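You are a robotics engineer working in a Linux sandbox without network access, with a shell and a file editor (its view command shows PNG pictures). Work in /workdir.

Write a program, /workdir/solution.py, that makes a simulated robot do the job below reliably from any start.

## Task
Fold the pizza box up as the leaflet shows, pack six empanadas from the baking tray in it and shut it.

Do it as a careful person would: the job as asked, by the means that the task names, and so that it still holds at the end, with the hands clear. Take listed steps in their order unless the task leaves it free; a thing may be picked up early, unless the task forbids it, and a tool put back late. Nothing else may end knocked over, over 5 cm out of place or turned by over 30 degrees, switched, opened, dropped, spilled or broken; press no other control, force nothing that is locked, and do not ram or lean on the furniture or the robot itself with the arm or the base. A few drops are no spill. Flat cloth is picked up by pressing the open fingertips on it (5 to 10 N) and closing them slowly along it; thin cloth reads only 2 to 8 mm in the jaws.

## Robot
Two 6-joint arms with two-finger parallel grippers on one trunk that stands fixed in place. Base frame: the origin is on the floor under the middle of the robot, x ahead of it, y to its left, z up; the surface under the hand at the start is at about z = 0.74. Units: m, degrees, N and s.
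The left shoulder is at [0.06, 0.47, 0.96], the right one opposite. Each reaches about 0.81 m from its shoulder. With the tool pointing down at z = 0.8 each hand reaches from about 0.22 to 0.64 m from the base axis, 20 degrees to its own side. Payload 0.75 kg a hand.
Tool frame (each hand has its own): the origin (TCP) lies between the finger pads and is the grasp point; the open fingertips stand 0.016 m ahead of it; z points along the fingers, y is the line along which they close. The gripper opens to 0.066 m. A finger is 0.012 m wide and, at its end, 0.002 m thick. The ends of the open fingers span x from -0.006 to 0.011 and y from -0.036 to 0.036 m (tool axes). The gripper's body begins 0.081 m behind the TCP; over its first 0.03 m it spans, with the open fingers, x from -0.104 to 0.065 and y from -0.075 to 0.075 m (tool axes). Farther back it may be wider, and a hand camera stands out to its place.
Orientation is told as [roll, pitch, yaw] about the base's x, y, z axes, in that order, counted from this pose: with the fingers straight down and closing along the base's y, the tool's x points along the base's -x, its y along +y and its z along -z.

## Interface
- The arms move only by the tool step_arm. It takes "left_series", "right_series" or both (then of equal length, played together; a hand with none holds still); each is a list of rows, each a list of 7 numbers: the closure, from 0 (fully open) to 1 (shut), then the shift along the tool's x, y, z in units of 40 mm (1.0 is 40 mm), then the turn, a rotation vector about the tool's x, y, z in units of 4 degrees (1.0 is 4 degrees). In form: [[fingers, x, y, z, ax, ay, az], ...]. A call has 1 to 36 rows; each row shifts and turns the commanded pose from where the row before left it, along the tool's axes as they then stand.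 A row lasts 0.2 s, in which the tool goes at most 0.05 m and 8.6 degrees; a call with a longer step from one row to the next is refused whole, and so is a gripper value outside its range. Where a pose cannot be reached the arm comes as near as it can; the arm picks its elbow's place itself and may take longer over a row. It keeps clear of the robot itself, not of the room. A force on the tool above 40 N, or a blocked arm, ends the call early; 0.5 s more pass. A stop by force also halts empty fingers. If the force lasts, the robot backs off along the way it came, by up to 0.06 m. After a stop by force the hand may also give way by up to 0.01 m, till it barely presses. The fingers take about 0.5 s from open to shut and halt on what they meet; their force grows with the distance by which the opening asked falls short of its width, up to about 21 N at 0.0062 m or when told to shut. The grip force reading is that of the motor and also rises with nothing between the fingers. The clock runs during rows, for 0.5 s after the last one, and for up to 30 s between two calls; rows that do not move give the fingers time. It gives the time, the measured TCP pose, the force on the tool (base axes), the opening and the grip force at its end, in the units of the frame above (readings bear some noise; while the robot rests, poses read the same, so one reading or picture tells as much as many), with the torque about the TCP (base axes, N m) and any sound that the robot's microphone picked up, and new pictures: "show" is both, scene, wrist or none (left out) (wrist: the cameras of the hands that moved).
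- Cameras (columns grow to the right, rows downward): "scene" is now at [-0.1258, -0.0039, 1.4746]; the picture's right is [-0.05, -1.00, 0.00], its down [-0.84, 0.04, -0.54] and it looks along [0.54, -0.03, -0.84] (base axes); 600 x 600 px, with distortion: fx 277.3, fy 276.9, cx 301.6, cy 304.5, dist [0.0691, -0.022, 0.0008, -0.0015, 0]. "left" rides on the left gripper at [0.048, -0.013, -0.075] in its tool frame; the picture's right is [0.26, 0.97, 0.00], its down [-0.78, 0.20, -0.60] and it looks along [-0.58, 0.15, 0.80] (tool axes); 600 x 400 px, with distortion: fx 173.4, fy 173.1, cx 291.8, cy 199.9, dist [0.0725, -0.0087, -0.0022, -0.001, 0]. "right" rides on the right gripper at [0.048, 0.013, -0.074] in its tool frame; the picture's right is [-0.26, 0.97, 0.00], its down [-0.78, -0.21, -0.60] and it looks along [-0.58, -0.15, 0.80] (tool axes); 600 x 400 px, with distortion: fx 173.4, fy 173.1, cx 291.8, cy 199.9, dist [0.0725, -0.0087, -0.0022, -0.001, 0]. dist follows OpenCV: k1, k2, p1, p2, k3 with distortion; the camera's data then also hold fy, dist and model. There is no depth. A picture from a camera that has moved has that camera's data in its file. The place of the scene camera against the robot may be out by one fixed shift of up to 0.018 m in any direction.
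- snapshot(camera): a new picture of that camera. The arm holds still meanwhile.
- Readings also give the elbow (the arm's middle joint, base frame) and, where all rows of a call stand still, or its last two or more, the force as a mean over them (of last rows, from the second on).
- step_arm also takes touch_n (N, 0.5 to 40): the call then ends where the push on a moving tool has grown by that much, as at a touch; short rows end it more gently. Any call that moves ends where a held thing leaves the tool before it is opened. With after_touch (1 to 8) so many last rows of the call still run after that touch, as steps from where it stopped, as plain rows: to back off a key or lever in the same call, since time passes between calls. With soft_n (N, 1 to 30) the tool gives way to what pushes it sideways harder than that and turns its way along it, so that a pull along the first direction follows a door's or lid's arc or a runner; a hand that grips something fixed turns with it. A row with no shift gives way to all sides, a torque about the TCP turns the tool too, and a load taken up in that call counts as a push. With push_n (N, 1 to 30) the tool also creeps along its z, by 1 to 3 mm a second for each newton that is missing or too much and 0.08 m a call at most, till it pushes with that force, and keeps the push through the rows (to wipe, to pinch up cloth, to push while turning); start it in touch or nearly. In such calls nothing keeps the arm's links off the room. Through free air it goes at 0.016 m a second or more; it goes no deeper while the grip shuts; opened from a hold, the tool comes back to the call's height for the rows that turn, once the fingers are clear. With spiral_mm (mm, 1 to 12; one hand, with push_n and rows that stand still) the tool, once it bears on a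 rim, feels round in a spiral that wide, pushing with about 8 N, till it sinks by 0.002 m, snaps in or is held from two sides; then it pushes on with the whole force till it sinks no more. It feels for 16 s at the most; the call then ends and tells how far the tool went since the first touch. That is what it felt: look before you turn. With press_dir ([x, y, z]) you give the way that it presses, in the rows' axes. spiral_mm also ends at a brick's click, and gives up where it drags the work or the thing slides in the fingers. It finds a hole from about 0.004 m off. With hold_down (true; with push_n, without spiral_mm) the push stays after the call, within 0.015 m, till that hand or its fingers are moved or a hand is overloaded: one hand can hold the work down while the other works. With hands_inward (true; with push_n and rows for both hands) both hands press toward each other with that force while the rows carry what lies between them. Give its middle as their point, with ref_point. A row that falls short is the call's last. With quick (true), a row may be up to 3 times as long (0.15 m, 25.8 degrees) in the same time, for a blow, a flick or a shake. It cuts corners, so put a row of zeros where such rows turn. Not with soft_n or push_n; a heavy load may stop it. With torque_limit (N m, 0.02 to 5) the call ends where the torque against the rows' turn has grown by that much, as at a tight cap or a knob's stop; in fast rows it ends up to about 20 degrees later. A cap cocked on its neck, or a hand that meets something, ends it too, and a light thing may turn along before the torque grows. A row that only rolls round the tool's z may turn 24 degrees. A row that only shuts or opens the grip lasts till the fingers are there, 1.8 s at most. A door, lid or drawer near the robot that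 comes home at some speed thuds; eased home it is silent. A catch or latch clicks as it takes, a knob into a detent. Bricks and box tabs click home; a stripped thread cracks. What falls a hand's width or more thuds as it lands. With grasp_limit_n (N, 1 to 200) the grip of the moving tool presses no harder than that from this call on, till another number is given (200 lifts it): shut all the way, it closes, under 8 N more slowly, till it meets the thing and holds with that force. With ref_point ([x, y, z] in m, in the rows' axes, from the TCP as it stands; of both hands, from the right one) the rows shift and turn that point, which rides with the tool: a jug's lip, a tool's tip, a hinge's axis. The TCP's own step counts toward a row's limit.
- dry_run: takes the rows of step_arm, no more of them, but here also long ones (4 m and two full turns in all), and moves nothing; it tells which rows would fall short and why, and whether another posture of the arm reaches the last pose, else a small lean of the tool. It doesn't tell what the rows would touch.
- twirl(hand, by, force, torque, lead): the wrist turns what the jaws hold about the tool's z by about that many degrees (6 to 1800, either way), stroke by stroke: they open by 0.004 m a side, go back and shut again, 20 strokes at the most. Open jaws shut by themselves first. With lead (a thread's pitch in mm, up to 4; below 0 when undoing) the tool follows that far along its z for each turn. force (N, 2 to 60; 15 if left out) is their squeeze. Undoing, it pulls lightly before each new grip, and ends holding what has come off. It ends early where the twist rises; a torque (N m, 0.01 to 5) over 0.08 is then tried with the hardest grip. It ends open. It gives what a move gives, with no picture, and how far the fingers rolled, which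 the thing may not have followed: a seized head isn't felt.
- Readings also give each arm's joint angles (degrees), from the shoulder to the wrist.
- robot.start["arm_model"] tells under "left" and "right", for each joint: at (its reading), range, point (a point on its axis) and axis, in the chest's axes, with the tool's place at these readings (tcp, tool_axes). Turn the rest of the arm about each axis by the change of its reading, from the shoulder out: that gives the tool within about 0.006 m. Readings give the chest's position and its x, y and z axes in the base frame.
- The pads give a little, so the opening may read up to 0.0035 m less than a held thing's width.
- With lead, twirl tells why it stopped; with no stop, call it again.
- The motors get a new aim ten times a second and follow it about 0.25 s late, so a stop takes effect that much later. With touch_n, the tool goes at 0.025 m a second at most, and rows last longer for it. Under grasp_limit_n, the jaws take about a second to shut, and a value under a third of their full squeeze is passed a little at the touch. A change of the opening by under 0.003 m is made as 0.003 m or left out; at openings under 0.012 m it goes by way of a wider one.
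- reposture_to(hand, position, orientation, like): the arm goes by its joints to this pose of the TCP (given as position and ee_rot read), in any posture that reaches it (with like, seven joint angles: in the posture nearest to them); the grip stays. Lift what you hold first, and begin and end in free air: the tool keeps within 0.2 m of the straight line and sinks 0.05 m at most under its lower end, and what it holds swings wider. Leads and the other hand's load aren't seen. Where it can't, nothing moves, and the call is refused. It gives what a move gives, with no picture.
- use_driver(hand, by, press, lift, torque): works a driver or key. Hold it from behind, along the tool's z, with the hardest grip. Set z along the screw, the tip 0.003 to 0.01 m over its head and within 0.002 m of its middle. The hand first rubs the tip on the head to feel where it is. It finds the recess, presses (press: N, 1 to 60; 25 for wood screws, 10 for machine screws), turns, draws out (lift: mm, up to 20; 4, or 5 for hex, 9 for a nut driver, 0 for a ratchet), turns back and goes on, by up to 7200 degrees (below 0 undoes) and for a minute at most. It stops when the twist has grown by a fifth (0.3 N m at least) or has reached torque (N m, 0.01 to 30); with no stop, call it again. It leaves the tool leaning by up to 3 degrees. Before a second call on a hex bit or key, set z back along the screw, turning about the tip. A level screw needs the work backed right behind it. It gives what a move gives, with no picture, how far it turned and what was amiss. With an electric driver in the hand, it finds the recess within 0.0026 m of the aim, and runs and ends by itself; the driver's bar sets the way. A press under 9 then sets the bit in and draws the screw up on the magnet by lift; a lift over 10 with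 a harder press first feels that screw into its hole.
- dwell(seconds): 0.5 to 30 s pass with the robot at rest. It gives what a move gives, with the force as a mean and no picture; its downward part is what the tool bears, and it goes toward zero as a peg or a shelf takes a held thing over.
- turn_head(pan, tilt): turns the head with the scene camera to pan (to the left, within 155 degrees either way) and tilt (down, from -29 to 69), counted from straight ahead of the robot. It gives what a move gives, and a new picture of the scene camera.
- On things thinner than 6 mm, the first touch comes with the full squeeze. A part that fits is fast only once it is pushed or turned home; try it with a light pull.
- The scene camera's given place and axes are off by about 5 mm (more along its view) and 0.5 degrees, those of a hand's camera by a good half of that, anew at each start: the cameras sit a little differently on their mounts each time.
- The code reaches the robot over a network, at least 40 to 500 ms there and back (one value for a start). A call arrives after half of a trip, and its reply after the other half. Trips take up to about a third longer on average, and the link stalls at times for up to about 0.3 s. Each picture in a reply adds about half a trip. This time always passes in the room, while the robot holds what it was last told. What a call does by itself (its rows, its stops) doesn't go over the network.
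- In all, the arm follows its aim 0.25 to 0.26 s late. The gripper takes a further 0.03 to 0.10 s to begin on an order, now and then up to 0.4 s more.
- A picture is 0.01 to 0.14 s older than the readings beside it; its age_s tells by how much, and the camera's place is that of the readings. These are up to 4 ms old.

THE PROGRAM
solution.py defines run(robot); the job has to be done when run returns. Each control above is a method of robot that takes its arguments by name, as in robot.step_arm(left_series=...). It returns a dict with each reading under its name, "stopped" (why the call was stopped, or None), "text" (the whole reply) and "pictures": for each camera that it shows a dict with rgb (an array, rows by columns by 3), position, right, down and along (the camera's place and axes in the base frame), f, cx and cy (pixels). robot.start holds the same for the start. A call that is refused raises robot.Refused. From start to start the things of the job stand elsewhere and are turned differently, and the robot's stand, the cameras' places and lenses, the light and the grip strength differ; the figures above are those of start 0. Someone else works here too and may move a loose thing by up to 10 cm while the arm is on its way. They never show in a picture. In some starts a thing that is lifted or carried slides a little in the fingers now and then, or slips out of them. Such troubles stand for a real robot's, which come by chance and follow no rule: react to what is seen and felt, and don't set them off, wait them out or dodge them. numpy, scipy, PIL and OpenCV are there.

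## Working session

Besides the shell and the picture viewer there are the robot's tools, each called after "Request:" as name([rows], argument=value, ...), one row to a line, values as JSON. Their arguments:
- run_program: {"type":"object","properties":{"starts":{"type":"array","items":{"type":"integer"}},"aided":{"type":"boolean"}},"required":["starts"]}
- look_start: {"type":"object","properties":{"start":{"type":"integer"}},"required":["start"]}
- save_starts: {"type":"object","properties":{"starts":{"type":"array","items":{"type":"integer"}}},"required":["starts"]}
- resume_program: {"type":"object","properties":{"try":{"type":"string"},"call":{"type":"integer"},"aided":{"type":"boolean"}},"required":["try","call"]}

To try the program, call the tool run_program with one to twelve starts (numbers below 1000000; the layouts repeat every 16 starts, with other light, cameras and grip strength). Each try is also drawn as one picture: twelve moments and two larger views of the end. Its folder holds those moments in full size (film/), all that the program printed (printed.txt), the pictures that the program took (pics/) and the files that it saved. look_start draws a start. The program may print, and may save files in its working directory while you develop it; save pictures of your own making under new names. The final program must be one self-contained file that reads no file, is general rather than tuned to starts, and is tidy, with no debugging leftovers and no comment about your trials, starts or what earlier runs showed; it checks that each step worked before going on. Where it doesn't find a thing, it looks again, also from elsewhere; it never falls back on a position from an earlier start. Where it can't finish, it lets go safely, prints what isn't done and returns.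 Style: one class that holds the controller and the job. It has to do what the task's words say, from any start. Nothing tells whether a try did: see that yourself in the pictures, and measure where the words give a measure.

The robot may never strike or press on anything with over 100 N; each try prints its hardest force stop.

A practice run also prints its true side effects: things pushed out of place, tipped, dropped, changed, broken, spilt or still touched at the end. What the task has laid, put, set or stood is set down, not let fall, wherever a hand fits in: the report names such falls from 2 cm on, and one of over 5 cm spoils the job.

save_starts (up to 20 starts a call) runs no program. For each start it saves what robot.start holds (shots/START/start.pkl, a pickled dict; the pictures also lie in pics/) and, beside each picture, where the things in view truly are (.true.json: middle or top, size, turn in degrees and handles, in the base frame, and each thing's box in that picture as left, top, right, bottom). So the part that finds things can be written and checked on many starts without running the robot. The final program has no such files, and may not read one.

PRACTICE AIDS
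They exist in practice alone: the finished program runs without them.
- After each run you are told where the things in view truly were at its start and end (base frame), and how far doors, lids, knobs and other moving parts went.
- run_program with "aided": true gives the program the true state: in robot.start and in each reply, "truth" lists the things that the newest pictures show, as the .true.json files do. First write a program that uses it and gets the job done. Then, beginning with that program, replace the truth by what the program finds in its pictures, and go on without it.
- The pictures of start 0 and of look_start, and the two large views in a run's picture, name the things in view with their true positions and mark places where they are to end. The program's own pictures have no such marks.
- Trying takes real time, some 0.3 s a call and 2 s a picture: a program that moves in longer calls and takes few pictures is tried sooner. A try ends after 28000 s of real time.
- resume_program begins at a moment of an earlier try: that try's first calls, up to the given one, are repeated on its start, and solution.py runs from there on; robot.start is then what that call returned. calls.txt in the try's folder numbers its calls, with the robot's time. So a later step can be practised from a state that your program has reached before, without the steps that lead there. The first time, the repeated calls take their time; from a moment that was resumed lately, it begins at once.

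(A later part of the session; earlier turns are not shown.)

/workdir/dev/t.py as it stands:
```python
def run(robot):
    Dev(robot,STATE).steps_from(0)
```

```bash
cd /workdir && wc -l src/* dev/dbg.py dev/t.py mk.sh && cat mk.sh && cat src/a_head.py src/c_core.py
```

```text
  134 src/a_head.py
  286 src/b_see.py
  148 src/c_core.py
   93 src/d_look.py
  190 src/e_fold.py
  132 src/f_walls.py
   83 src/g_lid.py
   54 src/h_pack.py
  100 src/i_job.py
   67 dev/dbg.py
    2 dev/t.py
   17 mk.sh
 1306 total
#!/bin/bash
# usage: mk.sh [test file [run mark]]
cd /workdir; cat src/[a-y]_*.py > solution.py
if [ -z "$1" ]; then sed -i -E '/^ *self\.(show|note|trail|probe|spotted)\(/d' solution.py; cat src/z_run.py >> solution.py; else cat dev/dbg.py >> solution.py
if [ -n "$2" ]; then python3 - "$2" "$3" <<'P'
import json,sys,re,glob,pickle
d=glob.glob('/workdir/runs/%s'%sys.argv[1])[0]; m=sys.argv[2]
if m[0]=='L':
    f=open(d+'/looks.pkl','rb')
    for _ in range(int(m[1:])+1): L=pickle.load(f)
    st=dict(x=L['x'].tolist(),gauge=L['gauge'].tolist()); t=L.get('time',0)
else: st=json.load(open(d+'/states.json'))[m]; t=st.pop('time')
open('/workdir/solution.py','a').write('STATE=%r\n'%st)
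print(d,t,[l[:60] for l in open(d+'/calls.txt') if l.split()[1:2]==['%.1f'%t]])
P
fi; cat $1 >> solution.py; fi
python3 -c "import ast;ast.parse(open('/workdir/solution.py').read())"
import re
import cv2
import numpy as np
from scipy.spatial.transform import Rotation as Rot

X, Y, Z = np.eye(3)
DOWN = np.diag([-1.0, 1.0, -1.0])
SIDE = {'left': -1, 'right': 1}
UPPER = np.array([0.06, 0.0, 0.3])
FORE, HAND = 0.3, 0.1996
FLANGE = np.array([[0, 0, 1], [0, 1, 0], [-1, 0, 0.0]])
GIVE = np.radians([0.5, 0.27, 0.22, 0.5, 0.42, 2.0])
PLAY = np.radians([0.24, 0.2, 0.34, 0.16, 0.15, 0.2])
LOWEST, HIGHEST = np.radians([[-170, -100, -74, -170, 12, -170], [170, 66, 84, 170, 122, 170]])
WIDE = 0.066
TABLE = 0.74
CARD = 0.003


def unit(v):
    v = np.array(v, float)
    return v / np.linalg.norm(v)


def rot(axis, deg):
    return Rot.from_rotvec(unit(axis) * np.radians(deg)).as_matrix()


def spin(k, a):
    c, s = np.cos(a), np.sin(a)
    M = np.eye(3)
    i, j = (k + 1) % 3, (k + 2) % 3
    M[i, i] = M[j, j] = c
    M[j, i], M[i, j] = s, -s
    return M


def shoulder(h):
    return np.array([0.06, -0.47 * SIDE[h], 0.96])


def frames(h, q):
    S = shoulder(h)
    A = spin(2, q[0])
    B = A @ spin(1, q[1])
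    C = B @ spin(1, q[2])
    D = C @ spin(0, q[3])
    F = D @ spin(1, q[4])
    E = S + B @ UPPER
    W = E + C[:, 0] * FORE
    axes = np.array([A[:, 2], A[:, 1], B[:, 1], C[:, 0], D[:, 1], F[:, 0]])
    return W + F[:, 0] * HAND, F @ spin(0, q[5]) @ FLANGE, np.array([S, S, E, W, W, W]), axes


def fk(h, q):
    return frames(h, q)[:2]


def ik(h, p, R):
    d = p - R[:, 2] * HAND - shoulder(h)
    r, far, a = np.hypot(d[0], d[1]), np.linalg.norm(d), np.linalg.norm(UPPER)
    if far > a + FORE - 1e-4:
        return None
    rise = np.arctan2(d[2], r) + np.arccos((a * a + far * far - FORE ** 2) / (2 * a * far))
    q0, q1 = np.arctan2(d[1], d[0]), np.arctan2(UPPER[2], UPPER[0]) - rise
    q2 = -np.arctan2(d[2] - a * np.sin(rise), r - a * np.cos(rise)) - q1
    M = (spin(2, q0) @ spin(1, q1 + q2)).T @ R @ FLANGE.T
    return np.array([q0, q1, q2, np.arctan2(M[1, 0], -M[2, 0]), np.arccos(np.clip(M[0, 0], -1, 1)),
                     np.arctan2(M[0, 1], M[0, 2])])


def reachable(h, pose):
    q = ik(h, *pose)
    return q is not None and bool(((LOWEST < q) & (q < HIGHEST)).all())


def nearest(h, pose):
    """That pose, drawn toward the middle of the arm's reach as far as it needs to be."""
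    middle = np.array([0.38, -0.25 * SIDE[h], pose[0][2]])
    poses = [(pose[0] + (middle - pose[0]) * f, pose[1]) for f in np.arange(0, 1, 0.05)]
    return next((p for p in poses if reachable(h, p) and p[0][0] > 0.25), pose)


def yielding(h, q, load=None):
    """How far the joints give way under the arm's weight and a load (force, tool point)."""
    P, R, pts, axes = frames(h, q)
    lever = lambda at, force: (np.cross(at - pts, force) * axes).sum(1)
    w, p = lever(pts[3], -Z), lever(P, -Z)
    give = np.radians([0, 2.1 * w[1] + 0.5 * p[1], 0.5 * w[2] + 0.6 * p[2], 2 * p[3], 0.1 + 1.5 * p[4], 0])
    return give if load is None else give + GIVE * lever(P + R @ load[1], load[0])


def between(a, b, step, turn, n=1):
    rv = Rot.from_matrix(a[1].T @ b[1]).as_rotvec()
    n = int(np.ceil(max(n, np.linalg.norm(b[0] - a[0]) / step, np.degrees(np.linalg.norm(rv)) / turn) - 1e-6))
    return [(a[0] + (b[0] - a[0]) * t, a[1] @ Rot.from_rotvec(rv * t).as_matrix()) for t in np.arange(1, n + 1) / n]


def tip(side=0, width=0.0):
    """The end of one finger's pad (side 1 or -1) or the point between them, in the tool frame."""
    return np.array([0.0025, side * width / 2, 0.016])


def at(point, R, t=tip()):
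    """The pose that puts the tool point t at this place."""
    return np.array(point, float) - R @ t, R


def tool(z, y):
    z = unit(z)
    y = unit(y - z * (y @ z))
    return np.c_[np.cross(y, z), y, z]


def leaning(h, p, least=0):
    """The hand's natural posture at a place: fingers down, leaning outward as far as the reach needs."""
    v = (p - shoulder(h)) * [1, 1, 0]
    a = max(np.radians(least), np.arcsin(np.clip((np.linalg.norm(v) - 0.535) / 0.2156, 0, 0.75)))
    return tool(unit(v) * np.sin(a) - Z * np.cos(a), np.cross(Z, v))


def rim(length, d, angle, lean):
    """A raised panel's edge from a fingertip that stands d inside its crease: across the jaws, and up the finger."""
    a, b = np.radians([angle, lean])
    u, v = d + length * np.cos(a) + CARD / 2 * np.sin(a), length * np.sin(a) - CARD / 2 * (1 + np.cos(a))
    return u * np.cos(b) + v * np.sin(b), v * np.cos(b) - u * np.sin(b)


def span(length, d, angle, lean):
    """The opening at which the other finger then holds the panel at that angle."""
    if angle <= lean + 90:
        return rim(length, d, angle, lean)[0]
    a, b = np.radians([angle, lean])
    return (d * np.sin(a) + CARD / 2 * (1 + np.cos(a))) / np.sin(a - b)


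class GiveUp(Exception):
    pass


class Job:
    def __init__(self, robot):
        self.robot, self.now = robot, robot.start
        self.x = np.r_[0.42, -0.1, np.zeros(64)]
        self.jaws = {h: self.now[h + '_opening'] for h in SIDE}
        self.cmd = {h: self.read(h) for h in SIDE}
        self.aim, self.way, self.bias, self.load = {}, {}, {}, {}
        self.pinched = None
        for h in SIDE:
            self.resync(h)

    # ---- arms
    def read(self, h):
        return (np.array(self.now[h + '_position']),
                Rot.from_euler('xyz', self.now[h + '_ee_rot'], degrees=True).as_matrix() @ DOWN)

    def joints(self, h):
        a, s = np.radians(self.now[h + '_joint angles']), SIDE[h]
        q = ik(h, *self.read(h))
        if q is None:
            q = np.array([s * a[0], a[1], a[3] - np.pi / 2, s * a[4], a[5], s * a[6]])
        return q + self.x[OFFSET[h]]

    def pose(self, h):
        return fk(h, self.joints(h))

    def point(self, h, t):
        p, R = self.pose(h)
        return p + R @ t

    def width(self, h):
        return self.now[h + '_opening']

    def force(self, h):
        return np.array(self.now[h + '_wrist_force'])

    def resync(self, h):
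        q = self.joints(h)
        give, asked = yielding(h, q), ik(h, *self.cmd[h])
        self.aim[h], self.bias[h], self.load[h] = fk(h, q), np.zeros(6), (np.zeros(3), tip())
        self.way[h] = np.zeros(6) if asked is None else np.clip(
            (asked + self.x[OFFSET[h]] + give - q) / (PLAY + 0.4 * abs(give)), -1, 1)

    def reposture(self, h, p, R):
        q, s = ik(h, np.array(p, float), R) - self.x[OFFSET[h]], SIDE[h]
        p, R = fk(h, q)
        like = np.degrees([s * q[0], q[1], 0, q[2] + np.pi / 2, s * q[3], q[4], s * q[5]])
        self.now = self.robot.reposture_to(hand=h, position=p.tolist(), like=like.tolist(),
                                           orientation=Rot.from_matrix(R @ DOWN).as_euler('xyz', degrees=True).tolist())
        self.cmd[h] = p, R
        self.resync(h)

    def lay(self, h, poses, jaws=None, load=None, step=0.025, turn=6, rows=1):
        """Commanded poses and openings that bring the soft arm through the poses, bearing the load at the last."""
        path, last = [], self.aim[h]
        jaws = np.broadcast_to(self.jaws[h] if jaws is None else jaws, len(poses))
        ramp, width = np.ndim(jaws.base) > 0, self.jaws[h]
        for pose, w in zip(poses, jaws):
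            part = between(last, pose, step, turn, rows)
            path += zip(part, np.linspace(width if ramp else w, w, len(part) + 1)[1:])
            last, width = pose, w
        load, old = load or (np.zeros(3), self.load[h][1]), self.load[h]
        plan, q0, cmd = [], ik(h, *self.aim[h]), self.cmd[h]
        for i, (pose, w) in enumerate(path):
            q, f = ik(h, *pose), (i + 1) / len(path)
            if q is None:
                raise GiveUp('a place is out of reach')
            self.way[h], q0 = np.clip(self.way[h] + (q - q0) / np.radians(0.25), -1, 1), q
            give = yielding(h, q, (old[0] + (load[0] - old[0]) * f, old[1] + (load[1] - old[1]) * f))
            nxt = fk(h, q - self.x[OFFSET[h]] - give + (PLAY + 0.4 * abs(give)) * self.way[h] + self.bias[h])
            plan += [(c, w) for c in between(cmd, nxt, 0.048, 8.4)]
            cmd = nxt
        self.aim[h], self.load[h] = last, load
        return plan

    def play(self, plans, **options):
        n = max(map(len, plans.values()))
        for i in range(0, n, 36):
            series, past = {}, {}
            for h, plan in plans.items():
                (p, R), rows = self.cmd[h], []
                past[h] = [(self.cmd[h], self.jaws[h])] + (plan + [plan[-1]] * n)[i:min(n, i + 36)]
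                for (p2, R2), w in past[h][1:]:
                    turn = np.degrees(Rot.from_matrix(R.T @ R2).as_rotvec())
                    rows.append(np.r_[np.clip(1 - w / WIDE, 0, 1), R.T @ (p2 - p) / 0.04, turn / 4].tolist())
                    p, R = p2, R2
                series[h + '_series'], (self.cmd[h], self.jaws[h]) = rows, past[h][-1]
            self.now = self.robot.step_arm(**series, **options)
            why = self.now['stopped']
            if why:
                row = re.search(r'row (\d+)', why)
                for h in plans:
                    k = min(int(row[1]), len(past[h]) - 1) if row else 1
                    (a, _), (b, R) = past[h][k - 1][0], past[h][k][0]
                    along = (self.read(h)[0] - a) @ (b - a) / max((b - a) @ (b - a), 1e-12)
                    self.cmd[h] = self.read(h) if 'measured one' in why or not row else (a + (b - a) * along, R)
                    self.jaws[h] = past[h][k][1]
                    self.resync(h)
                return False
        return True

    def go(self, h, *poses, jaws=None, load=None, step=0.025, turn=6, rows=1, **options):
        return self.play({h: self.lay(h, poses, jaws, load, step, turn, rows)}, **options)

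    def grip(self, h, width, **options):
        return self.play({h: [(self.cmd[h], width)]}, **options)

    def settle(self, h, within=0.001, tries=3):
        """Takes out what the joints' friction has left between the pose aimed at and the one read."""
        for _ in range(tries):
            if np.linalg.norm(self.aim[h][0] - self.pose(h)[0]) < within:
                return
            error = ik(h, *self.aim[h]) - self.joints(h)
            large = abs(error) > np.radians([0.08, 0.08, 0.1, 0.2, 0.2, 0.4])
            self.bias[h] += np.where(large, 0.8 * error, 0)
            self.way[h] = np.where(large, np.sign(error), self.way[h])
            self.go(h, self.aim[h], load=self.load[h])

    def travel(self, h, pose, jaws=None):
        """A move through free air, joint by joint."""
        if not reachable(h, pose):
            raise GiveUp('a place is out of reach')
        a, b = ik(h, *self.aim[h]), ik(h, *pose)
        n = int(abs(b - a).max() / 0.11) + 1
        self.go(h, *[fk(h, a + (b - a) * (k + 1) / n) for k in range(n)], jaws=jaws, step=0.045, turn=8.2)

    def rise(self, h, z=0.86):
        p, R = self.aim[h]
        if p[2] < z - 0.005:
            self.go(h, (p + Z * 0.004, R), (np.r_[p[:2], z], R))

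    def over(self, h, pose, z=0.86, jaws=None):
        """Goes to a pose by way of the height z, unless it is close by."""
        p, R = pose
        if np.linalg.norm((p - self.aim[h][0])[:2]) > 0.035 or np.trace(R.T @ self.aim[h][1]) < 2.5:
            self.rise(h, z)
            self.travel(h, (np.r_[p[:2], max(z, p[2])], R), jaws)
        self.go(h, pose, jaws=jaws)

    def park(self, h):
        self.rise(h, 0.88)
        self.travel(h, (np.array([0.33, -0.53 * SIDE[h], 1.0]), DOWN), WIDE)
```

```bash
cd /workdir && cat src/b_see.py
```

```text
# ---- the blank: each panel's parent and outline (mm, anticlockwise, its first edge the crease)
def blank():
    panels = {'base': (None, [(-106.5, -112), (106.5, -112), (106.5, 111.3), (-106.5, 111.3)]),
              'front': ('base', [(-107.5, 111.3), (107.5, 111.3), (107.5, 160), (-107.5, 160)]),
              'top': ('front', [(-106, 160), (106, 160), (106, 167), (-106, 167)]),
              'inner': ('top', [(-103, 167), (103, 167), (102, 214.8), (-102, 214.8)]),
              'back': ('base', [(106.5, -112), (-106.5, -112), (-106.5, -162.5), (106.5, -162.5)]),
              'lid': ('back', [(101, -162.5), (-101, -162.5), (-101, -372), (101, -372)]),
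              'flap': ('lid', [(97, -372), (-97, -372), (-86, -414), (86, -414)])}
    paired = {'side': ('base', [(106.5, 108), (106.5, -109), (156, -109), (156, 108)]),
              'front ear': ('side', [(109.3, 108), (154, 108), (154, 147), (143.2, 168), (109.3, 168)]),
              'back ear': ('side', [(154, -109), (109.8, -109), (109.8, -164.8), (143, -164.8), (154, -146)]),
              'wing': ('lid', [(101, -169), (101, -367), (143, -351), (143, -213), (135, -194), (122, -177.5),
                               (112, -171)])}
    for name, (parent, outline) in paired.items():
        for s in (1, -1):
            order = outline if s > 0 else outline[1::-1] + outline[:1:-1]
            panels[name, s] = ((parent, s) if parent in paired else parent), [(s * x, y) for x, y in order]
    return {k: (parent, np.c_[np.array(o) / 1000, np.zeros(len(o))]) for k, (parent, o) in panels.items()}


PANELS = blank()
NAMES = list(PANELS)
PARENT = np.array([NAMES.index(p) if p else 0 for p, _ in PANELS.values()])
CREASE = np.array([o[0] for _, o in PANELS.values()])
AXIS = np.array([unit(o[1] - o[0]) for _, o in PANELS.values()])
CROSS = np.cross(np.eye(3)[None], AXIS[:, None])


def outlines():
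    """Points along the panels' edges, and each panel's edges as lines with the inside below zero."""
    points, lines = [], np.zeros((len(NAMES), 7, 3))
    for i, (_, outline) in enumerate(PANELS.values()):
        for j, (a, b) in enumerate(zip(outline, np.roll(outline, -1, 0))):
            along, length = unit(b - a), np.linalg.norm(b - a)
            out = np.cross(along, Z)
            lines[i, j] = out[0], out[1], -out @ a
            shared = any(PARENT[k] == i and AXIS[k] @ along < -0.999 and abs((CREASE[k] - a) @ out) < 0.001
                         for k in range(1, len(NAMES)))
            if not shared and length > 0.01:
                points += [np.r_[i, j == 0, a + along * d, along, out] for d in np.arange(0.004, length - 0.003, 0.006)]
    points = np.array(points)
    points[(points[:, 3] > 0.2147) & (abs(abs(points[:, 2]) - 0.059) < 0.017), 3] += 0.0031
    return points[:, 0].astype(int), points[:, 1] > 0, points[:, 2:5], points[:, 5:8], points[:, 8:], lines


OWNER, FOLD, SPOT, ALONG, OUT, LINES = outlines()

# The estimate: the box (x, y, yaw, height), its creases, the joints' offsets, and for each camera
# its lasting error and that of one picture.
ANGLE = {name: 3 + i for i, name in enumerate(NAMES) if i}
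OFFSET = {'left': slice(18, 24), 'right': slice(24, 30)}
MOUNT = {'left': slice(30, 36), 'right': slice(36, 42), 'scene': slice(42, 48)}
JITTER = {'left': slice(48, 54), 'right': slice(54, 60), 'scene': slice(60, 66)}
# Views of the flat blank: the hand's place on it, its lean outward and aside, and its yaw.
VIEWS = {'right': [(-0.02, -0.14, 0.24, -20, 10, -20), (-0.1, -0.22, 0.24, -10, -20, 80), (0.02, -0.32, 0.1, 0, 40, 80),
                   (-0.04, -0.18, 0.1, 20, 40, 70), (0.06, -0.16, 0.1, -20, -40, 70), (-0.1, 0.02, 0.1, -20, -10, -20),
                   (0.04, -0.02, 0.1, 40, -40, -30), (-0.08, -0.14, 0.18, 40, -20, -90), (0.1, -0.2, 0.18, 30, 40, -90),
                   (-0.04, -0.32, 0.14, -20, 40, -30)],
         'left': [(0.02, 0.2, 0.24, 10, -20, -70), (-0.02, 0, 0.24, 40, -20, 80), (-0.1, 0.02, 0.14, 20, 40, 80),
                  (0, 0.12, 0.08, 20, -40, 90), (-0.08, 0.22, 0.08, -10, -30, 50), (-0.08, 0.22, 0.14, 40, -30, 30),
                  (-0.1, 0.12, 0.14, 10, 40, -20), (0.04, 0.18, 0.1, 10, -30, -90), (-0.04, 0.2, 0.1, -20, -30, -50),
                  (0.04, 0.24, 0.08, 40, -40, -40)]}
AREA = np.array([[0.05, 0.85], [-0.75, 0.65]])


def placed(x):
    """Each panel's turn and shift from the flat blank to the base frame."""
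    a = x[3:18, None, None]
    turns = np.eye(3) + np.sin(a) * CROSS + (1 - np.cos(a)) * CROSS @ CROSS
    R, t = [spin(2, x[2])], [np.array([x[0], x[1], TABLE + CARD / 2 + x[3]])]
    for H, c, k in zip(turns[1:], CREASE[1:], PARENT[1:]):
        t.append(t[k] + R[k] @ (c - H @ c))
        R.append(R[k] @ H)
    return np.array(R), np.array(t)


def prepare(name, picture, pose=None):
    """A picture with its camera's data (against the tool, if on a hand) and the layers in which edges are sought."""
    rgb = picture['rgb'].astype(np.float32)
    p, R = np.array(picture['position']), np.array([picture[k] for k in ('right', 'down', 'along')]).T
    if pose:
        p, R = pose[1].T @ (p - pose[0]), pose[1].T @ R
    grey = cv2.GaussianBlur(rgb.mean(2), (0, 0), 0.7)
    r, g, b = np.log(cv2.GaussianBlur(rgb, (0, 0), 1.0) + 4).transpose(2, 0, 1)
    hidden = cv2.dilate((r - b < np.interp(grey, [30, 60, 90, 150, 170], [0.9, 0.45, 0.22, 0.1, -1])).astype(np.uint8), np.ones((3, 3)))
    hidden = cv2.morphologyEx(hidden, cv2.MORPH_OPEN, np.ones((7, 7)))
    return dict(picture, name=name, p=p, R=R, q=ik(name, *pose) if pose else None, warm=r - b,
                layers=np.dstack([np.log(grey + 8), g - (r + b) / 2, 1 - hidden]).astype(np.float32))


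def camera(view, x):
    error = x[MOUNT[view['name']]] + x[JITTER[view['name']]]
    p, R = view['p'] + error[:3], cv2.Rodrigues(error[3:])[0] @ view['R']
    if view['q'] is None:
        return p, R
    P, T = fk(view['name'], view['q'] + x[OFFSET[view['name']]])
    return P + T @ p, T @ R


def project(view, x, points):
    p, R = camera(view, x)
    c = (points - p) @ R
    u, v = c[:, :2].T / np.maximum(c[:, 2], 1e-3)
    k1, k2, p1, p2 = view['dist'][:4]
    r = np.minimum(u * u + v * v, 5)
    g = 1 + k1 * r + k2 * r * r
    return np.c_[view['f'] * (u * g + 2 * p1 * u * v + p2 * (r + 2 * u * u)) + view['cx'],
                 view['fy'] * (v * g + p1 * (r + 2 * v * v) + 2 * p2 * u * v) + view['cy']]


def trace(view, x, reach=4):
    """The edges that a view should show, and how much like an edge the picture is across each (half pixels)."""
    R, t = placed(x)
    eye, own = camera(view, x)[0], R[OWNER]
    sight = eye - np.einsum('nij,nj->ni', own, SPOT) - t[OWNER]
    local = np.einsum('nji,nj->ni', own, sight)
    face, other = local[:, 2], np.einsum('ni,ni->n', R[PARENT[OWNER], :, 2], sight)
    bent = x[3 + OWNER]
    inside = (face > 0) & (other > 0)
    across = np.where(inside, np.tan(np.minimum(bent, 2) / 2), -np.sin(bent / 2)) * FOLD
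    up = np.where(FOLD, np.where(inside, 1, -np.cos(bent / 2)), -np.sign(face * (local * OUT).sum(1)))
    spots = SPOT + CARD / 2 * (up[:, None] * Z - across[:, None] * OUT)
    points = np.einsum('nij,nj->ni', own, spots) + t[OWNER]
    start, way = np.einsum('kji,kj->ki', R, eye - t), np.einsum('kji,nj->nki', R, points - eye)
    depth = -start[:, 2] / np.where(way[..., 2] == 0, 1e-9, way[..., 2])
    hit = start + way * depth[..., None] + Z
    hit = (np.einsum('nki,kei->nke', hit, LINES) <= 0).all(2) & (depth > 0) & (OWNER[:, None] != np.arange(len(R)))
    alone = ~(hit & (depth > 1)).any(1) & ~(FOLD & (face * other > 0))
    spots[:, 2] = np.where(FOLD | alone | (own[:, 2, 2] > 0.99), spots[:, 2], np.sign(face) * CARD / 2)
    points = np.einsum('nij,nj->ni', own, spots) + t[OWNER]
    uv = project(view, x, points)
    along = project(view, x, points + np.einsum('nij,nj->ni', own, ALONG) * 1e-4) - uv
    length = np.linalg.norm(along, axis=1, keepdims=True) + 1e-12
    along /= length
    normal = along[:, ::-1] * [1, -1] * -np.sign(face)[:, None]
    keep = (~(hit & (depth < 1)).any(1) & (~FOLD | (bent > 0.5)) & (length[:, 0] > 0.008)
            & (abs(uv * 2 / view['rgb'].shape[1::-1] - 1) < 1 + reach / 300).all(1))
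    if keep.sum() == 0:
        return None
    uv, along, normal, alone = uv[keep], along[keep], normal[keep], alone[keep, None]
    grid = uv[:, None] + normal[:, None] * np.arange(-reach - 2, reach + 2.1, 0.5)[:, None]
    grey, hue, clear = (sum(cv2.remap(view['layers'], (grid + k * along[:, None]).astype(np.float32), None,
                                      cv2.INTER_LINEAR) for k in (-1.5, 0, 1.5)) / 3).transpose(2, 0, 1)
    step, tint = abs(grey[:, 2:-6] - grey[:, 6:-2]), hue[:, :-8] - hue[:, 8:]
    clear = np.minimum(clear[:, :-8], clear[:, 8:]) > 0.99
    strength = np.where(alone, np.maximum(0.6 * step / 0.15 + 0.6 * tint / 0.06, 0), step / 0.15)
    faint = (FOLD & inside)[keep]
    strength[faint] = np.hypot(strength[faint], 0.4)
    return dict(view=view, owner=OWNER[keep], spots=spots[keep], uv=uv, normal=normal, clear=clear,
                strength=strength * clear, weight=np.minimum(length[keep, 0] * 15, 1) * np.where(faint, 0.6, 1))


def shifted(edges, x):
    """How far (pixels) the traced edges lie across themselves under another estimate."""
    R, t = placed(x)
    points = np.einsum('nij,nj->ni', R[edges['owner']], edges['spots']) + t[edges['owner']]
    return ((project(edges['view'], x, points) - edges['uv']) * edges['normal']).sum(1)


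def linear(views, x, root, reach):
    """Edge strengths of all views, with the edges' shift for each of the directions in root."""
    traced = [e for e in (trace(v, x, reach) for v in views) if e]
    J = np.array([np.concatenate([shifted(e, x + d * 1e-4) for e in traced]) / 1e-4 for d in root.T]).T
    return J, *(np.concatenate([e[k] for e in traced]) for k in ('strength', 'clear', 'weight'))


def likeness(strength, clear, blur):
    table = np.where(clear, np.tanh(strength), 0.3).astype(np.float32)
    return cv2.GaussianBlur(cv2.dilate(table, np.ones((1, 2 * int(blur) + 1))), (0, 1), 2 * blur)


def search(views, x, root, z, reach, wide):
    """The best guess near x + root z, by rounds of random draws."""
    J, strength, clear, weight = linear(views, x + root @ z, root, reach)
    _, size, ways = np.linalg.svd(J, full_matrices=False)
    ways = ways[size > 0.4 * np.sqrt(len(J))]
    if not len(ways):
        return z
    A, rng = (J @ ways.T).astype(np.float32), np.random.default_rng(0)
    mean, cov, rows = np.zeros(len(ways)), np.eye(len(ways)) * wide ** 2, np.arange(len(J))
    for blur in np.geomspace(max(reach / 8, 1), 0.6, 6):
        table = likeness(strength, clear, blur)
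        draws = rng.multivariate_normal(mean, cov, 1200)
        draws[0] = mean
        k = np.clip((draws.astype(np.float32) @ A.T + reach) * 2 + 0.5, 0, 4 * reach).astype(int)
        score = table[rows, k] @ weight - 1.0 * ((z + draws @ ways) ** 2).sum(1)
        best = draws[np.argsort(-score)[:30]]
        mean, cov = best[:5].mean(0), np.atleast_2d(np.cov(best.T)) + 0.05 * cov
    return z + mean @ ways


def refine(views, x, root, z):
    """Least squares onto the nearest edges; gives the step, its covariance and the share of edges found."""
    for reach, scale in ((4, 1.5), (3, 0.8), (2, 0.5)):
        J, strength, clear, weight = linear(views, x + root @ z, root, reach)
        k = np.arange(-reach, reach + 0.1, 0.5)
        j = np.argmax((strength * np.exp(-0.5 * (k / reach) ** 2))[:, 1:-1], 1) + 1
        a, b, c = (strength[np.arange(len(j)), j + d] for d in (-1, 0, 1))
        gap = k[j] + 0.25 * np.clip((a - c) / np.minimum(a - 2 * b + c, -1e-6), -2, 2)
        found = (b > 0.45) & (b >= np.maximum(a, c)) & (np.minimum(a, c) > 0)
        step = np.zeros(len(z))
        for _ in range(4):
            w = weight * found * np.tanh(b) / (scale ** 2 + (gap - J @ step) ** 2) / 4
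            info = J.T @ (J * w[:, None]) + np.eye(len(z))
            step = np.linalg.solve(info, J.T @ (w * gap) - z)
        z = z + step
    seen = weight * clear[:, 2 * reach]
    return z, np.linalg.inv(info), seen @ (found & (abs(gap - J @ step) < 1.2)) / (seen.sum() + 10)


def agreement(views, x):
    traced = [e for e in (trace(v, x, 1) for v in views) if e]
    return sum((e['weight'] * e['clear'][:, 2]) @ (np.tanh(e['strength'].max(1)) - 0.5) for e in traced)


def match(views, x, cov, guesses=()):
    """Fits the estimate to the pictures, trying each guess at some creases' angles (degrees by name).

    Gives it with its covariance and the share of the edges that were found."""
    x, cov = x.copy(), cov.copy()
    for view in views:
        cov[JITTER[view['name']], JITTER[view['name']]] = np.diag([0.0007] * 3 + [0.003] * 3) ** 2
    for name in {name for guess in guesses for name in guess}:
        cov[ANGLE[name], ANGLE[name]] = 0.07 ** 2
    size, ways = np.linalg.eigh(cov)
    root = ways[:, size > 1e-12] * np.sqrt(size[size > 1e-12])
    if not any(trace(view, x) for view in views):
        return x, cov, 0
    z, tried = search(views, x, root, search(views, x, root, np.zeros(root.shape[1]), 36, 1), 12, 0.3), []
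    for guess in guesses:
        k, y = [ANGLE[name] for name in guess], x.copy()
        y[k] = np.radians(list(guess.values())) - root[k] @ z
        w = refine(views, y, root, search(views, y, root, z, 12, 0.6))[0]
        tried.append((agreement(views, y + root @ w) - 15 * abs(y[k] + root[k] @ w - x[k]).mean(), y, w))
    if tried:
        _, x, z = max(tried, key=lambda t: t[0])
    z, known, share = refine(views, x, root, z)
    x, cov = x + root @ z, root @ known @ root.T
    x[48:], cov[48:], cov[:, 48:] = 0, 0, 0
    return x, cov, share


def from_above(view, x, image, z, cell):
    """The picture as laid on a level plane; rows run along the base's x, columns along its y."""
    u, v = np.meshgrid(np.arange(*AREA[0], cell), np.arange(*AREA[1], cell), indexing='ij')
    uv = project(view, x, np.c_[u.ravel(), v.ravel(), np.full(u.size, z)])
    return cv2.remap(image, uv.reshape(*u.shape, 2).astype(np.float32), None, cv2.INTER_LINEAR)


def locate(view, x, yaws, cell=0.005):
    """Where on the table the box's shape, as now folded, best covers what looks like card."""
    grey, hue, clear, warm = from_above(view, x, np.dstack([view['layers'], view['warm']]), TABLE, cell).transpose(2, 0, 1)
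    brown = (clear > 0.9) & (warm > 0.2)
    card = np.clip((grey - np.median(grey[brown])) / 0.4, -0.5, 0.5) + np.clip((hue - np.median(hue[brown])) / 0.08, -1, 1)
    card, eye, found = np.where(brown, card, 0).astype(np.float32), camera(view, x)[0], []
    for yaw in yaws:
        shape = np.zeros((201, 201), np.float32)
        for (_, outline), R, t in zip(PANELS.values(), *placed(np.r_[x[:2], yaw, x[3:]])):
            corners = outline @ R.T + t - eye
            corners = (eye + corners * (TABLE - eye[2]) / corners[:, 2:])[:, :2] - x[:2]
            cv2.fillConvexPoly(shape, np.round(corners[:, ::-1] / cell + 100).astype(np.int32), 1)
        score = cv2.filter2D(card, -1, shape - cv2.GaussianBlur(shape, (0, 0), 5), borderType=cv2.BORDER_CONSTANT)
        found.append((score.max(), *(AREA[:, 0] + np.array(np.unravel_index(score.argmax(), score.shape)) * cell), yaw))
    return np.r_[max(found)[1:], x[3:]]


def pastries(view, x, cell=0.002):
    """The empanadas in a picture: each one's middle and the direction of its length."""
    warm, red = from_above(view, x, np.dstack([view['warm'], view['rgb'][..., 0]]).astype(np.float32), TABLE + 0.015, cell).transpose(2, 0, 1)
    wood = (warm > 0.2) & (red > 70)
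    if not wood.any():
        return []
    mask = ((warm > np.median(warm[wood]) + 0.22) & (red > 0.72 * np.median(red[wood]))).astype(np.uint8)
    outlines = cv2.findContours(cv2.morphologyEx(mask, cv2.MORPH_OPEN, np.ones((4, 4))), cv2.RETR_EXTERNAL, cv2.CHAIN_APPROX_NONE)[0]
    found = []
    for outline in outlines:
        points = outline[:, 0, ::-1] * cell + AREA[:, 0]
        m = cv2.moments(cv2.convexHull(outline))
        way = spin(2, 0.5 * np.arctan2(2 * m['mu11'], m['mu02'] - m['mu20']))[:2, :2]
        low, high = (points @ way).min(0), (points @ way).max(0)
        if (abs(high - low - [0.06, 0.034]) < [0.022, 0.017]).all() and m['m00'] * cell ** 2 > 0.0006:
            found.append((np.r_[way @ (low + high) / 2, TABLE], np.r_[way[:, 0], 0]))
    return found
```

```bash
cd /workdir && cat src/d_look.py src/e_fold.py
```

```text
    # ---- seeing
    def view(self, name):
        self.now = {**self.now, **self.robot.snapshot(camera=name)}
        return prepare(name, self.now['pictures'][name], self.read(name) if name in SIDE else None)

    def box(self):
        return np.r_[self.x[:2], TABLE + self.x[3]], spin(2, self.x[2])

    def spot(self, x, y, z):
        c, B = self.box()
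        return c + B @ [x, y, z]

    def angle(self, name):
        return np.degrees(self.x[ANGLE[name]])

    def survey(self):
        """Finds the blank, then uses it as a target to learn the errors of the joints and cameras."""
        for h in SIDE:
            self.park(h)
        spread = np.zeros(66)
        spread[3], spread[MOUNT['scene']] = 0.001, [0.012] * 3 + [0.01] * 3
        for h in SIDE:
            spread[OFFSET[h]], spread[MOUNT[h]] = np.radians([1.4, 0.8, 0.8, 2.5, 2.5, 2.5]), [0.003] * 3 + [0.004] * 3
        cov = self.anchor(np.diag(spread ** 2))
        for h in ('right', 'left'):
            good = 0
            for x, y, z, out, aside, yaw in VIEWS[h]:
                p = self.spot(x, y, z)
                R = tool(-Z, np.cross(Z, p - shoulder(h)))
                R = rot(-R[:, 0], aside) @ rot(R[:, 1], -out) @ rot(Z, yaw) @ R
                if not reachable(h, (p, R)):
                    continue
                self.travel(h, (p, R))
                guess, known, share = match([self.view(h)], self.x, cov)
                if share > 0.5:
                    self.x, cov, good = guess, known, good + 1
                else:
                    cov = self.anchor(cov)
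            self.resync(h)
            self.park(h)
            if good < 5:
                raise GiveUp(f'the {h} hand camera does not show the blank well enough')
        scene, spread[:42] = self.view('scene'), 0
        for _ in range(2):
            guess, _, share = match([scene], self.x, np.diag(spread ** 2))
            if share > 0.5 and np.linalg.norm((guess - self.x)[MOUNT['scene']][:3]) < 0.03:
                self.x = guess

    def anchor(self, cov):
        """Finds the blank afresh with the head, keeping what is known of the robot."""
        cov = cov.copy()
        cov[:3], cov[:, :3] = 0, 0
        cov[:3, :3] = np.diag([0.015, 0.015, 0.05]) ** 2
        for pan in (0, -25, 25, 0):
            self.robot.turn_head(pan=pan, tilt=55)
            scene = self.view('scene')
            guess, known, share = match([scene], locate(scene, self.x, np.radians(np.arange(-180, 180, 4))), cov)
            if share > 0.4:
                self.x = guess
                return known
        raise GiveUp('the blank is not in sight')

    def look(self, *hands, guesses=()):
        """Measures the box anew; guesses tell how the creases that have been worked on may now stand."""
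        views = [self.view(name) for name in ('scene',) + hands]
        cov = np.diag(np.r_[0.012, 0.012, 0.04, 0, np.where(self.x[4:18] > 0.1, 0.03, 0), np.zeros(48)] ** 2)
        guess, _, share = match(views, self.x, cov, guesses)
        if share < 0.5:
            start = locate(views[0], self.x, self.x[2] + np.radians(np.arange(-48, 49, 3)))
            guess, _, share = max((guess, _, share), match(views, start, cov, guesses), key=lambda m: m[2])
        if share > 0.33:
            self.x = guess
        return share > 0.33

    def expect(self, name, angle, low, high):
        """Notes where a crease should now stand, and gives guesses over the range in which it may."""
        self.x[ANGLE[name]] = np.radians(angle)
        return [{name: a} for a in np.linspace(low, high, int((high - low) / 9) + 2)]

    def hover(self, h, place, guesses=(), z=0.86, jaws=WIDE):
        """Brings a hand to a pose that goes with the box, looks from there, and follows if the box has gone."""
        for k in range(4):
            pose = place()
            self.over(h, nearest(h, pose), z, jaws)
            if not self.look(h, guesses=guesses):
                self.rise(h, 0.94)
                if not self.look(h, guesses=guesses):
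                    self.park(h)
                    self.look(h, guesses=guesses)
            elif np.linalg.norm(place()[0] - pose[0]) < 0.04:
                return
        raise GiveUp('the box is not where it should be')

    # ---- creasing with one hand: one finger pins the card inside the crease, the other turns the panel up
    def hinge(self, name, along):
        """A place on a crease that lies on the table, the way out, the panel's width, the inner finger and the tool's lean."""
        B, i = self.box()[1], NAMES.index(name)
        out = np.cross(Z, AXIS[i])
        across = B @ (Y if abs(out[1]) > 0.5 else -X)
        K, n = self.spot(*(abs(out) * CREASE[i] + abs(AXIS[i]) * along)), B @ out
        length = (PANELS['inner' if name == 'top' else name][1] @ out).max() - CREASE[i] @ out
        return K, n, length, -np.sign(n @ across), lambda a: rot(np.cross(n, Z), a) @ tool(-Z, across)

    def bear(self, h, P, R, t, force, aside=0, **options):
        """A move that keeps the tool point t pressed on P with about that force."""
        self.press(h, at(P, R, t), load=(Z * force + aside, t), **options)
        P[2] = self.point(h, t)[2]

    def press(self, h, pose, **options):
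        """A move that goes on when card slides out of the fingers."""
        for _ in range(3):
            if self.go(h, pose, **options) or 'left the tool' not in self.now['stopped']:
                break

    def away(self, h, side, lean):
        t, R = tip(side, self.width(h)), self.aim[h][1]
        P, wide = self.point(h, t), tip(side, WIDE)
        self.pinched = at(P + Z * 0.002, R, wide)
        P = P - R[:, 2] * 0.003
        self.press(h, at(P, R, t), rows=3)
        self.press(h, at(P + Z * 0.007, R, wide), jaws=[WIDE], step=0.004, rows=3)
        self.go(h, at(P + Z * 0.07, lean(0), wide))

    def free(self, h, other):
        """Lays the blank back and pulls out a fingertip that has wedged in a crease."""
        p, R = self.pinched
        self.go(h, (p + Z * 0.06, R), (p, R), step=0.012)
        self.pin_box(other, -0.03, 0.085, 35)
        self.go(h, (p - R[:, 2] * 0.03, R), (p - R[:, 2] * 0.03 + Z * 0.08, R), step=0.005)
        self.probe(h, ('side', -1))
        self.park(other)

    def lift(self, h, name, along, force=25):
        """Starts a crease: the outer pad takes the cut edge up by friction."""
        K, n, length, side, lean = self.hinge(name, along)
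        inner, outer, E, level = tip(side, WIDE), tip(-side, WIDE), K + n * (length + 0.004), -2.3
        self.go(h, at(E + Z * 0.01, lean(-7), outer), jaws=WIDE)
        self.settle(h, tries=2)
        self.go(h, at(E - Z * 0.001, lean(-7), outer), load=(Z * 3, outer), step=0.004)
        E = np.r_[E[:2], self.point(h, outer)[2]] - n * 0.007
        self.go(h, at(E, lean(-7), outer), load=(Z * 2, outer), step=0.003)
        P = E - n * WIDE + Z * CARD
        self.go(h, at(P, lean(level - 0.3), inner), load=(Z * 10, inner * [1, 0.3, 1]), turn=1.5)
        P = self.point(h, inner)
        self.bear(h, P, lean(level), inner, force, rows=2)
        for _ in range(3):
            w = self.width(h) - 0.002
            self.bear(h, P, lean(level), tip(side, w), force, n * 6, jaws=w - 0.004, rows=2)
            if self.width(h) > w - 0.002:
                break
        d, reached = max(self.width(h) - length, 0.004), 0
        self.note('d%.0f' % (d * 1000))
        for a, squeeze in ((2, 6), (5, 7), (9, 8), (13, 8), (18, 8), (24, 8), (31, 7), (38, 6)):
            w = d * np.cos(np.radians(a)) + np.sqrt(length ** 2 - (d * np.sin(np.radians(a))) ** 2)
            P -= n * 0.001
            self.bear(h, P, lean(level + a), tip(side, w), force, n * 7, jaws=w - squeeze / 1000, turn=2, rows=2)
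            self.trail(h, a, w, P, n, side)
            if self.width(h) < w - squeeze / 1000 + 0.001:
                break
            reached = a
        self.probe(h, name)
        self.away(h, side, lean)
        return reached * 1.25

    def bend(self, h, name, along, top):
        """Takes a started crease further, the hand leaning over with the panel's edge."""
        K, n, length, side, lean = self.hinge(name, along)
        start = self.angle(name)
        force, aside, first = np.interp(start, [10, 40], [24, 20]), np.interp(start, [10, 40], [3, 1]), min(0, start / 7.5 - 2.7)
        d = min(length * 0.92, WIDE - 0.004 - rim(length, 0, start, 0)[0])
        w = min(WIDE, rim(length, d, start, 0)[0] + 0.007)
        P = self.pin(h, K - n * d, lean(first), tip(side, w), length * np.sin(np.radians(start)), force)
        d = (K - P) @ n
        up = rim(length, d, start, first)[1]
        for a in (first, 6, 15, 25, 35, 45)[:5 + (start > 16)]:
            angles = np.arange(a - 5, a + 90, 0.25)
            angle = min(top, angles[np.argmin([abs(rim(length, d, b, a)[1] - up) for b in angles])])
            w, squeeze = span(length, d, angle, a), np.interp(angle - a, [10, 20, 35, 60], [0.008, 0.0065, 0.004, 0.002])
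            self.bear(h, P, lean(a), tip(side, w), force, n * aside, jaws=[w - squeeze], turn=2.5, rows=3)
        while 90 < angle < top and rim(length, d, min(top, angle + 12), 45)[0] > 0.002:
            angle = min(top, angle + 12)
            w = span(length, d, angle, 45)
            self.bear(h, P, lean(45), tip(side, w), force, jaws=[max(0, w - 0.003)], rows=3)
        self.trail(h, angle, w, P, n, side)
        self.probe(h, name)
        self.away(h, side, lean)
        return angle

    def flatten(self, h, name, along, top):
        """Lays a standing panel over inward, so that it springs back to upright."""
        K, n, length, side, lean = self.hinge(name, along)
        start = self.angle(name)
        d = min(length + 0.003, WIDE - 0.004 - rim(length, 0, start, 0)[0])
        P = self.pin(h, K - n * d, lean(0), tip(side, WIDE), length, 22)
        d = (K - P) @ n
        for angle in np.r_[start + 3, np.arange(100, top - 5, 15), top]:
            u, v = rim(min(length - 0.012, d - 0.008), d, angle, 0)
            v = max(v + 0.001, 0.001)
            a = min(38, np.degrees(np.arctan2(v, u))) if angle > 90 else 20
            w = max(np.hypot(u, v), span(length, d, angle, a)) if angle < 90 + a else np.hypot(u, v)
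            self.bear(h, P, lean(a), tip(side, w), 22, jaws=[min(WIDE, w - 0.001)],
                      turn=3, rows=2)
            self.trail(h, angle, w, P, n, side)
        self.probe(h, name)
        self.away(h, side, lean)
        return top

    def pin(self, h, P, R, t, clear, force):
        """Sets the inner fingertip down on the card at P and presses; gives where it has come to stand."""
        self.go(h, at(P + Z * max(0.012, clear + 0.008), R, t), jaws=2 * abs(t[1]))
        self.settle(h, tries=2)
        self.go(h, at(P + Z * 0.008, R, t), at(P + Z * 0.002, R, t), load=(Z * 5, t), step=0.006)
        P = self.point(h, t)
        self.bear(h, P, R, t, force, rows=2)
        return P

    def drag(self, goal, h='right'):
        """Slides the box over the table to (x, y, yaw) with two fingertips pressed on it."""
        turn, options = spin(2, goal[2] - self.x[2]), []
        carried = lambda p: np.r_[goal[:2], 0] + turn @ (p - np.r_[self.x[:2], 0])
        for where in ((0, -0.05), (0, -0.25), (-0.04, -0.25), (0.04, -0.05), (0.04, 0.03), (-0.04, -0.32)):
            for R in (self.box()[1] @ DOWN, self.box()[1] @ tool(-Z, -X)):
                P = self.spot(*where, 0)
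                if all(p[0] > 0.29 and reachable(h, at(p + (p - shoulder(h)) * [0.04, 0.04, 0], T))
                       for p, T in ((P, R), (carried(P), turn @ R))):
                    options.append((np.linalg.norm((P - self.aim[h][0])[:2]) - np.trace(R.T @ self.aim[h][1]), P, R))
        if not options:
            raise GiveUp('the box is out of reach')
        _, P, R = min(options, key=lambda o: o[0])
        self.over(h, at(P + Z * 0.015, R), jaws=0.06)
        self.go(h, at(P + Z * 0.01, R), at(P + Z * 0.002, R), load=(Z * 16, tip()), step=0.003)
        P = self.point(h, tip())
        self.go(h, at(carried(P), turn @ R), load=(Z * 16 + unit(carried(P) - P) * 7, tip()), step=0.008, turn=2)
        self.settle(h, 0.004, 2)
        self.show('dragged', h)
        self.x[:3] = goal
        self.rise(h, 0.83)

    def astray(self, home, slack=0):
        return (abs(self.x[:3] - home - slack / 2) > np.abs(slack) / 2 + np.array([0.012, 0.015, 0.07])).any()

    def bring(self, home):
        for _ in range(5):
            if not self.astray(home):
                return
            self.drag(home)
            self.look('right')
        raise GiveUp('the box does not slide into place')

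    def crease(self, name, along, want, home):
        """Folds a panel up until it stays at about that angle by itself."""
        parts = ('top', 'inner') if name == 'top' else (name,)

        def above():
            K, n, length, side, lean = self.hinge(name, along)
            return at(K + n * (length * np.cos(self.x[ANGLE[name]]) - 0.04) + Z * 0.08, lean(0))
        h, guesses, top, firm = 'right', (), 12 + want / 0.61, False
        for _ in range(24):
            self.over(h, nearest(h, above()), jaws=WIDE)
            if not self.look(h, guesses=guesses):
                if guesses:
                    self.free(h, 'left')
                self.hover(h, above, guesses)
            start, guesses = sum(map(self.angle, parts)), ()
            if start > want - (7 if firm else 3 if want < 70 else -3):
                return
            if self.astray(home, -0.05 * self.hinge(name, along)[1]):
                self.drag(home)
                continue
            if start < 8:
                most = self.lift(h, name, along)
            elif start < 72 or name[0] != 'wing':
                most = self.bend(h, name, along, min(top, 149))
                firm = most > top - 3 and start > want - 22
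            else:
                most, top = self.flatten(h, name, along, top + 8), min(top + 4, 168)
                firm = True
            angle = max(start, 0.59 * (most - 12 * len(parts)))
            for part in parts:
                guesses = self.expect(part, *np.array([angle, max(0, start - 5), min(105, angle + 15)]) / len(parts))
            guesses = [dict.fromkeys(parts, *guess.values()) for guess in guesses]
        raise GiveUp(f'a crease does not fold: {name}')
```

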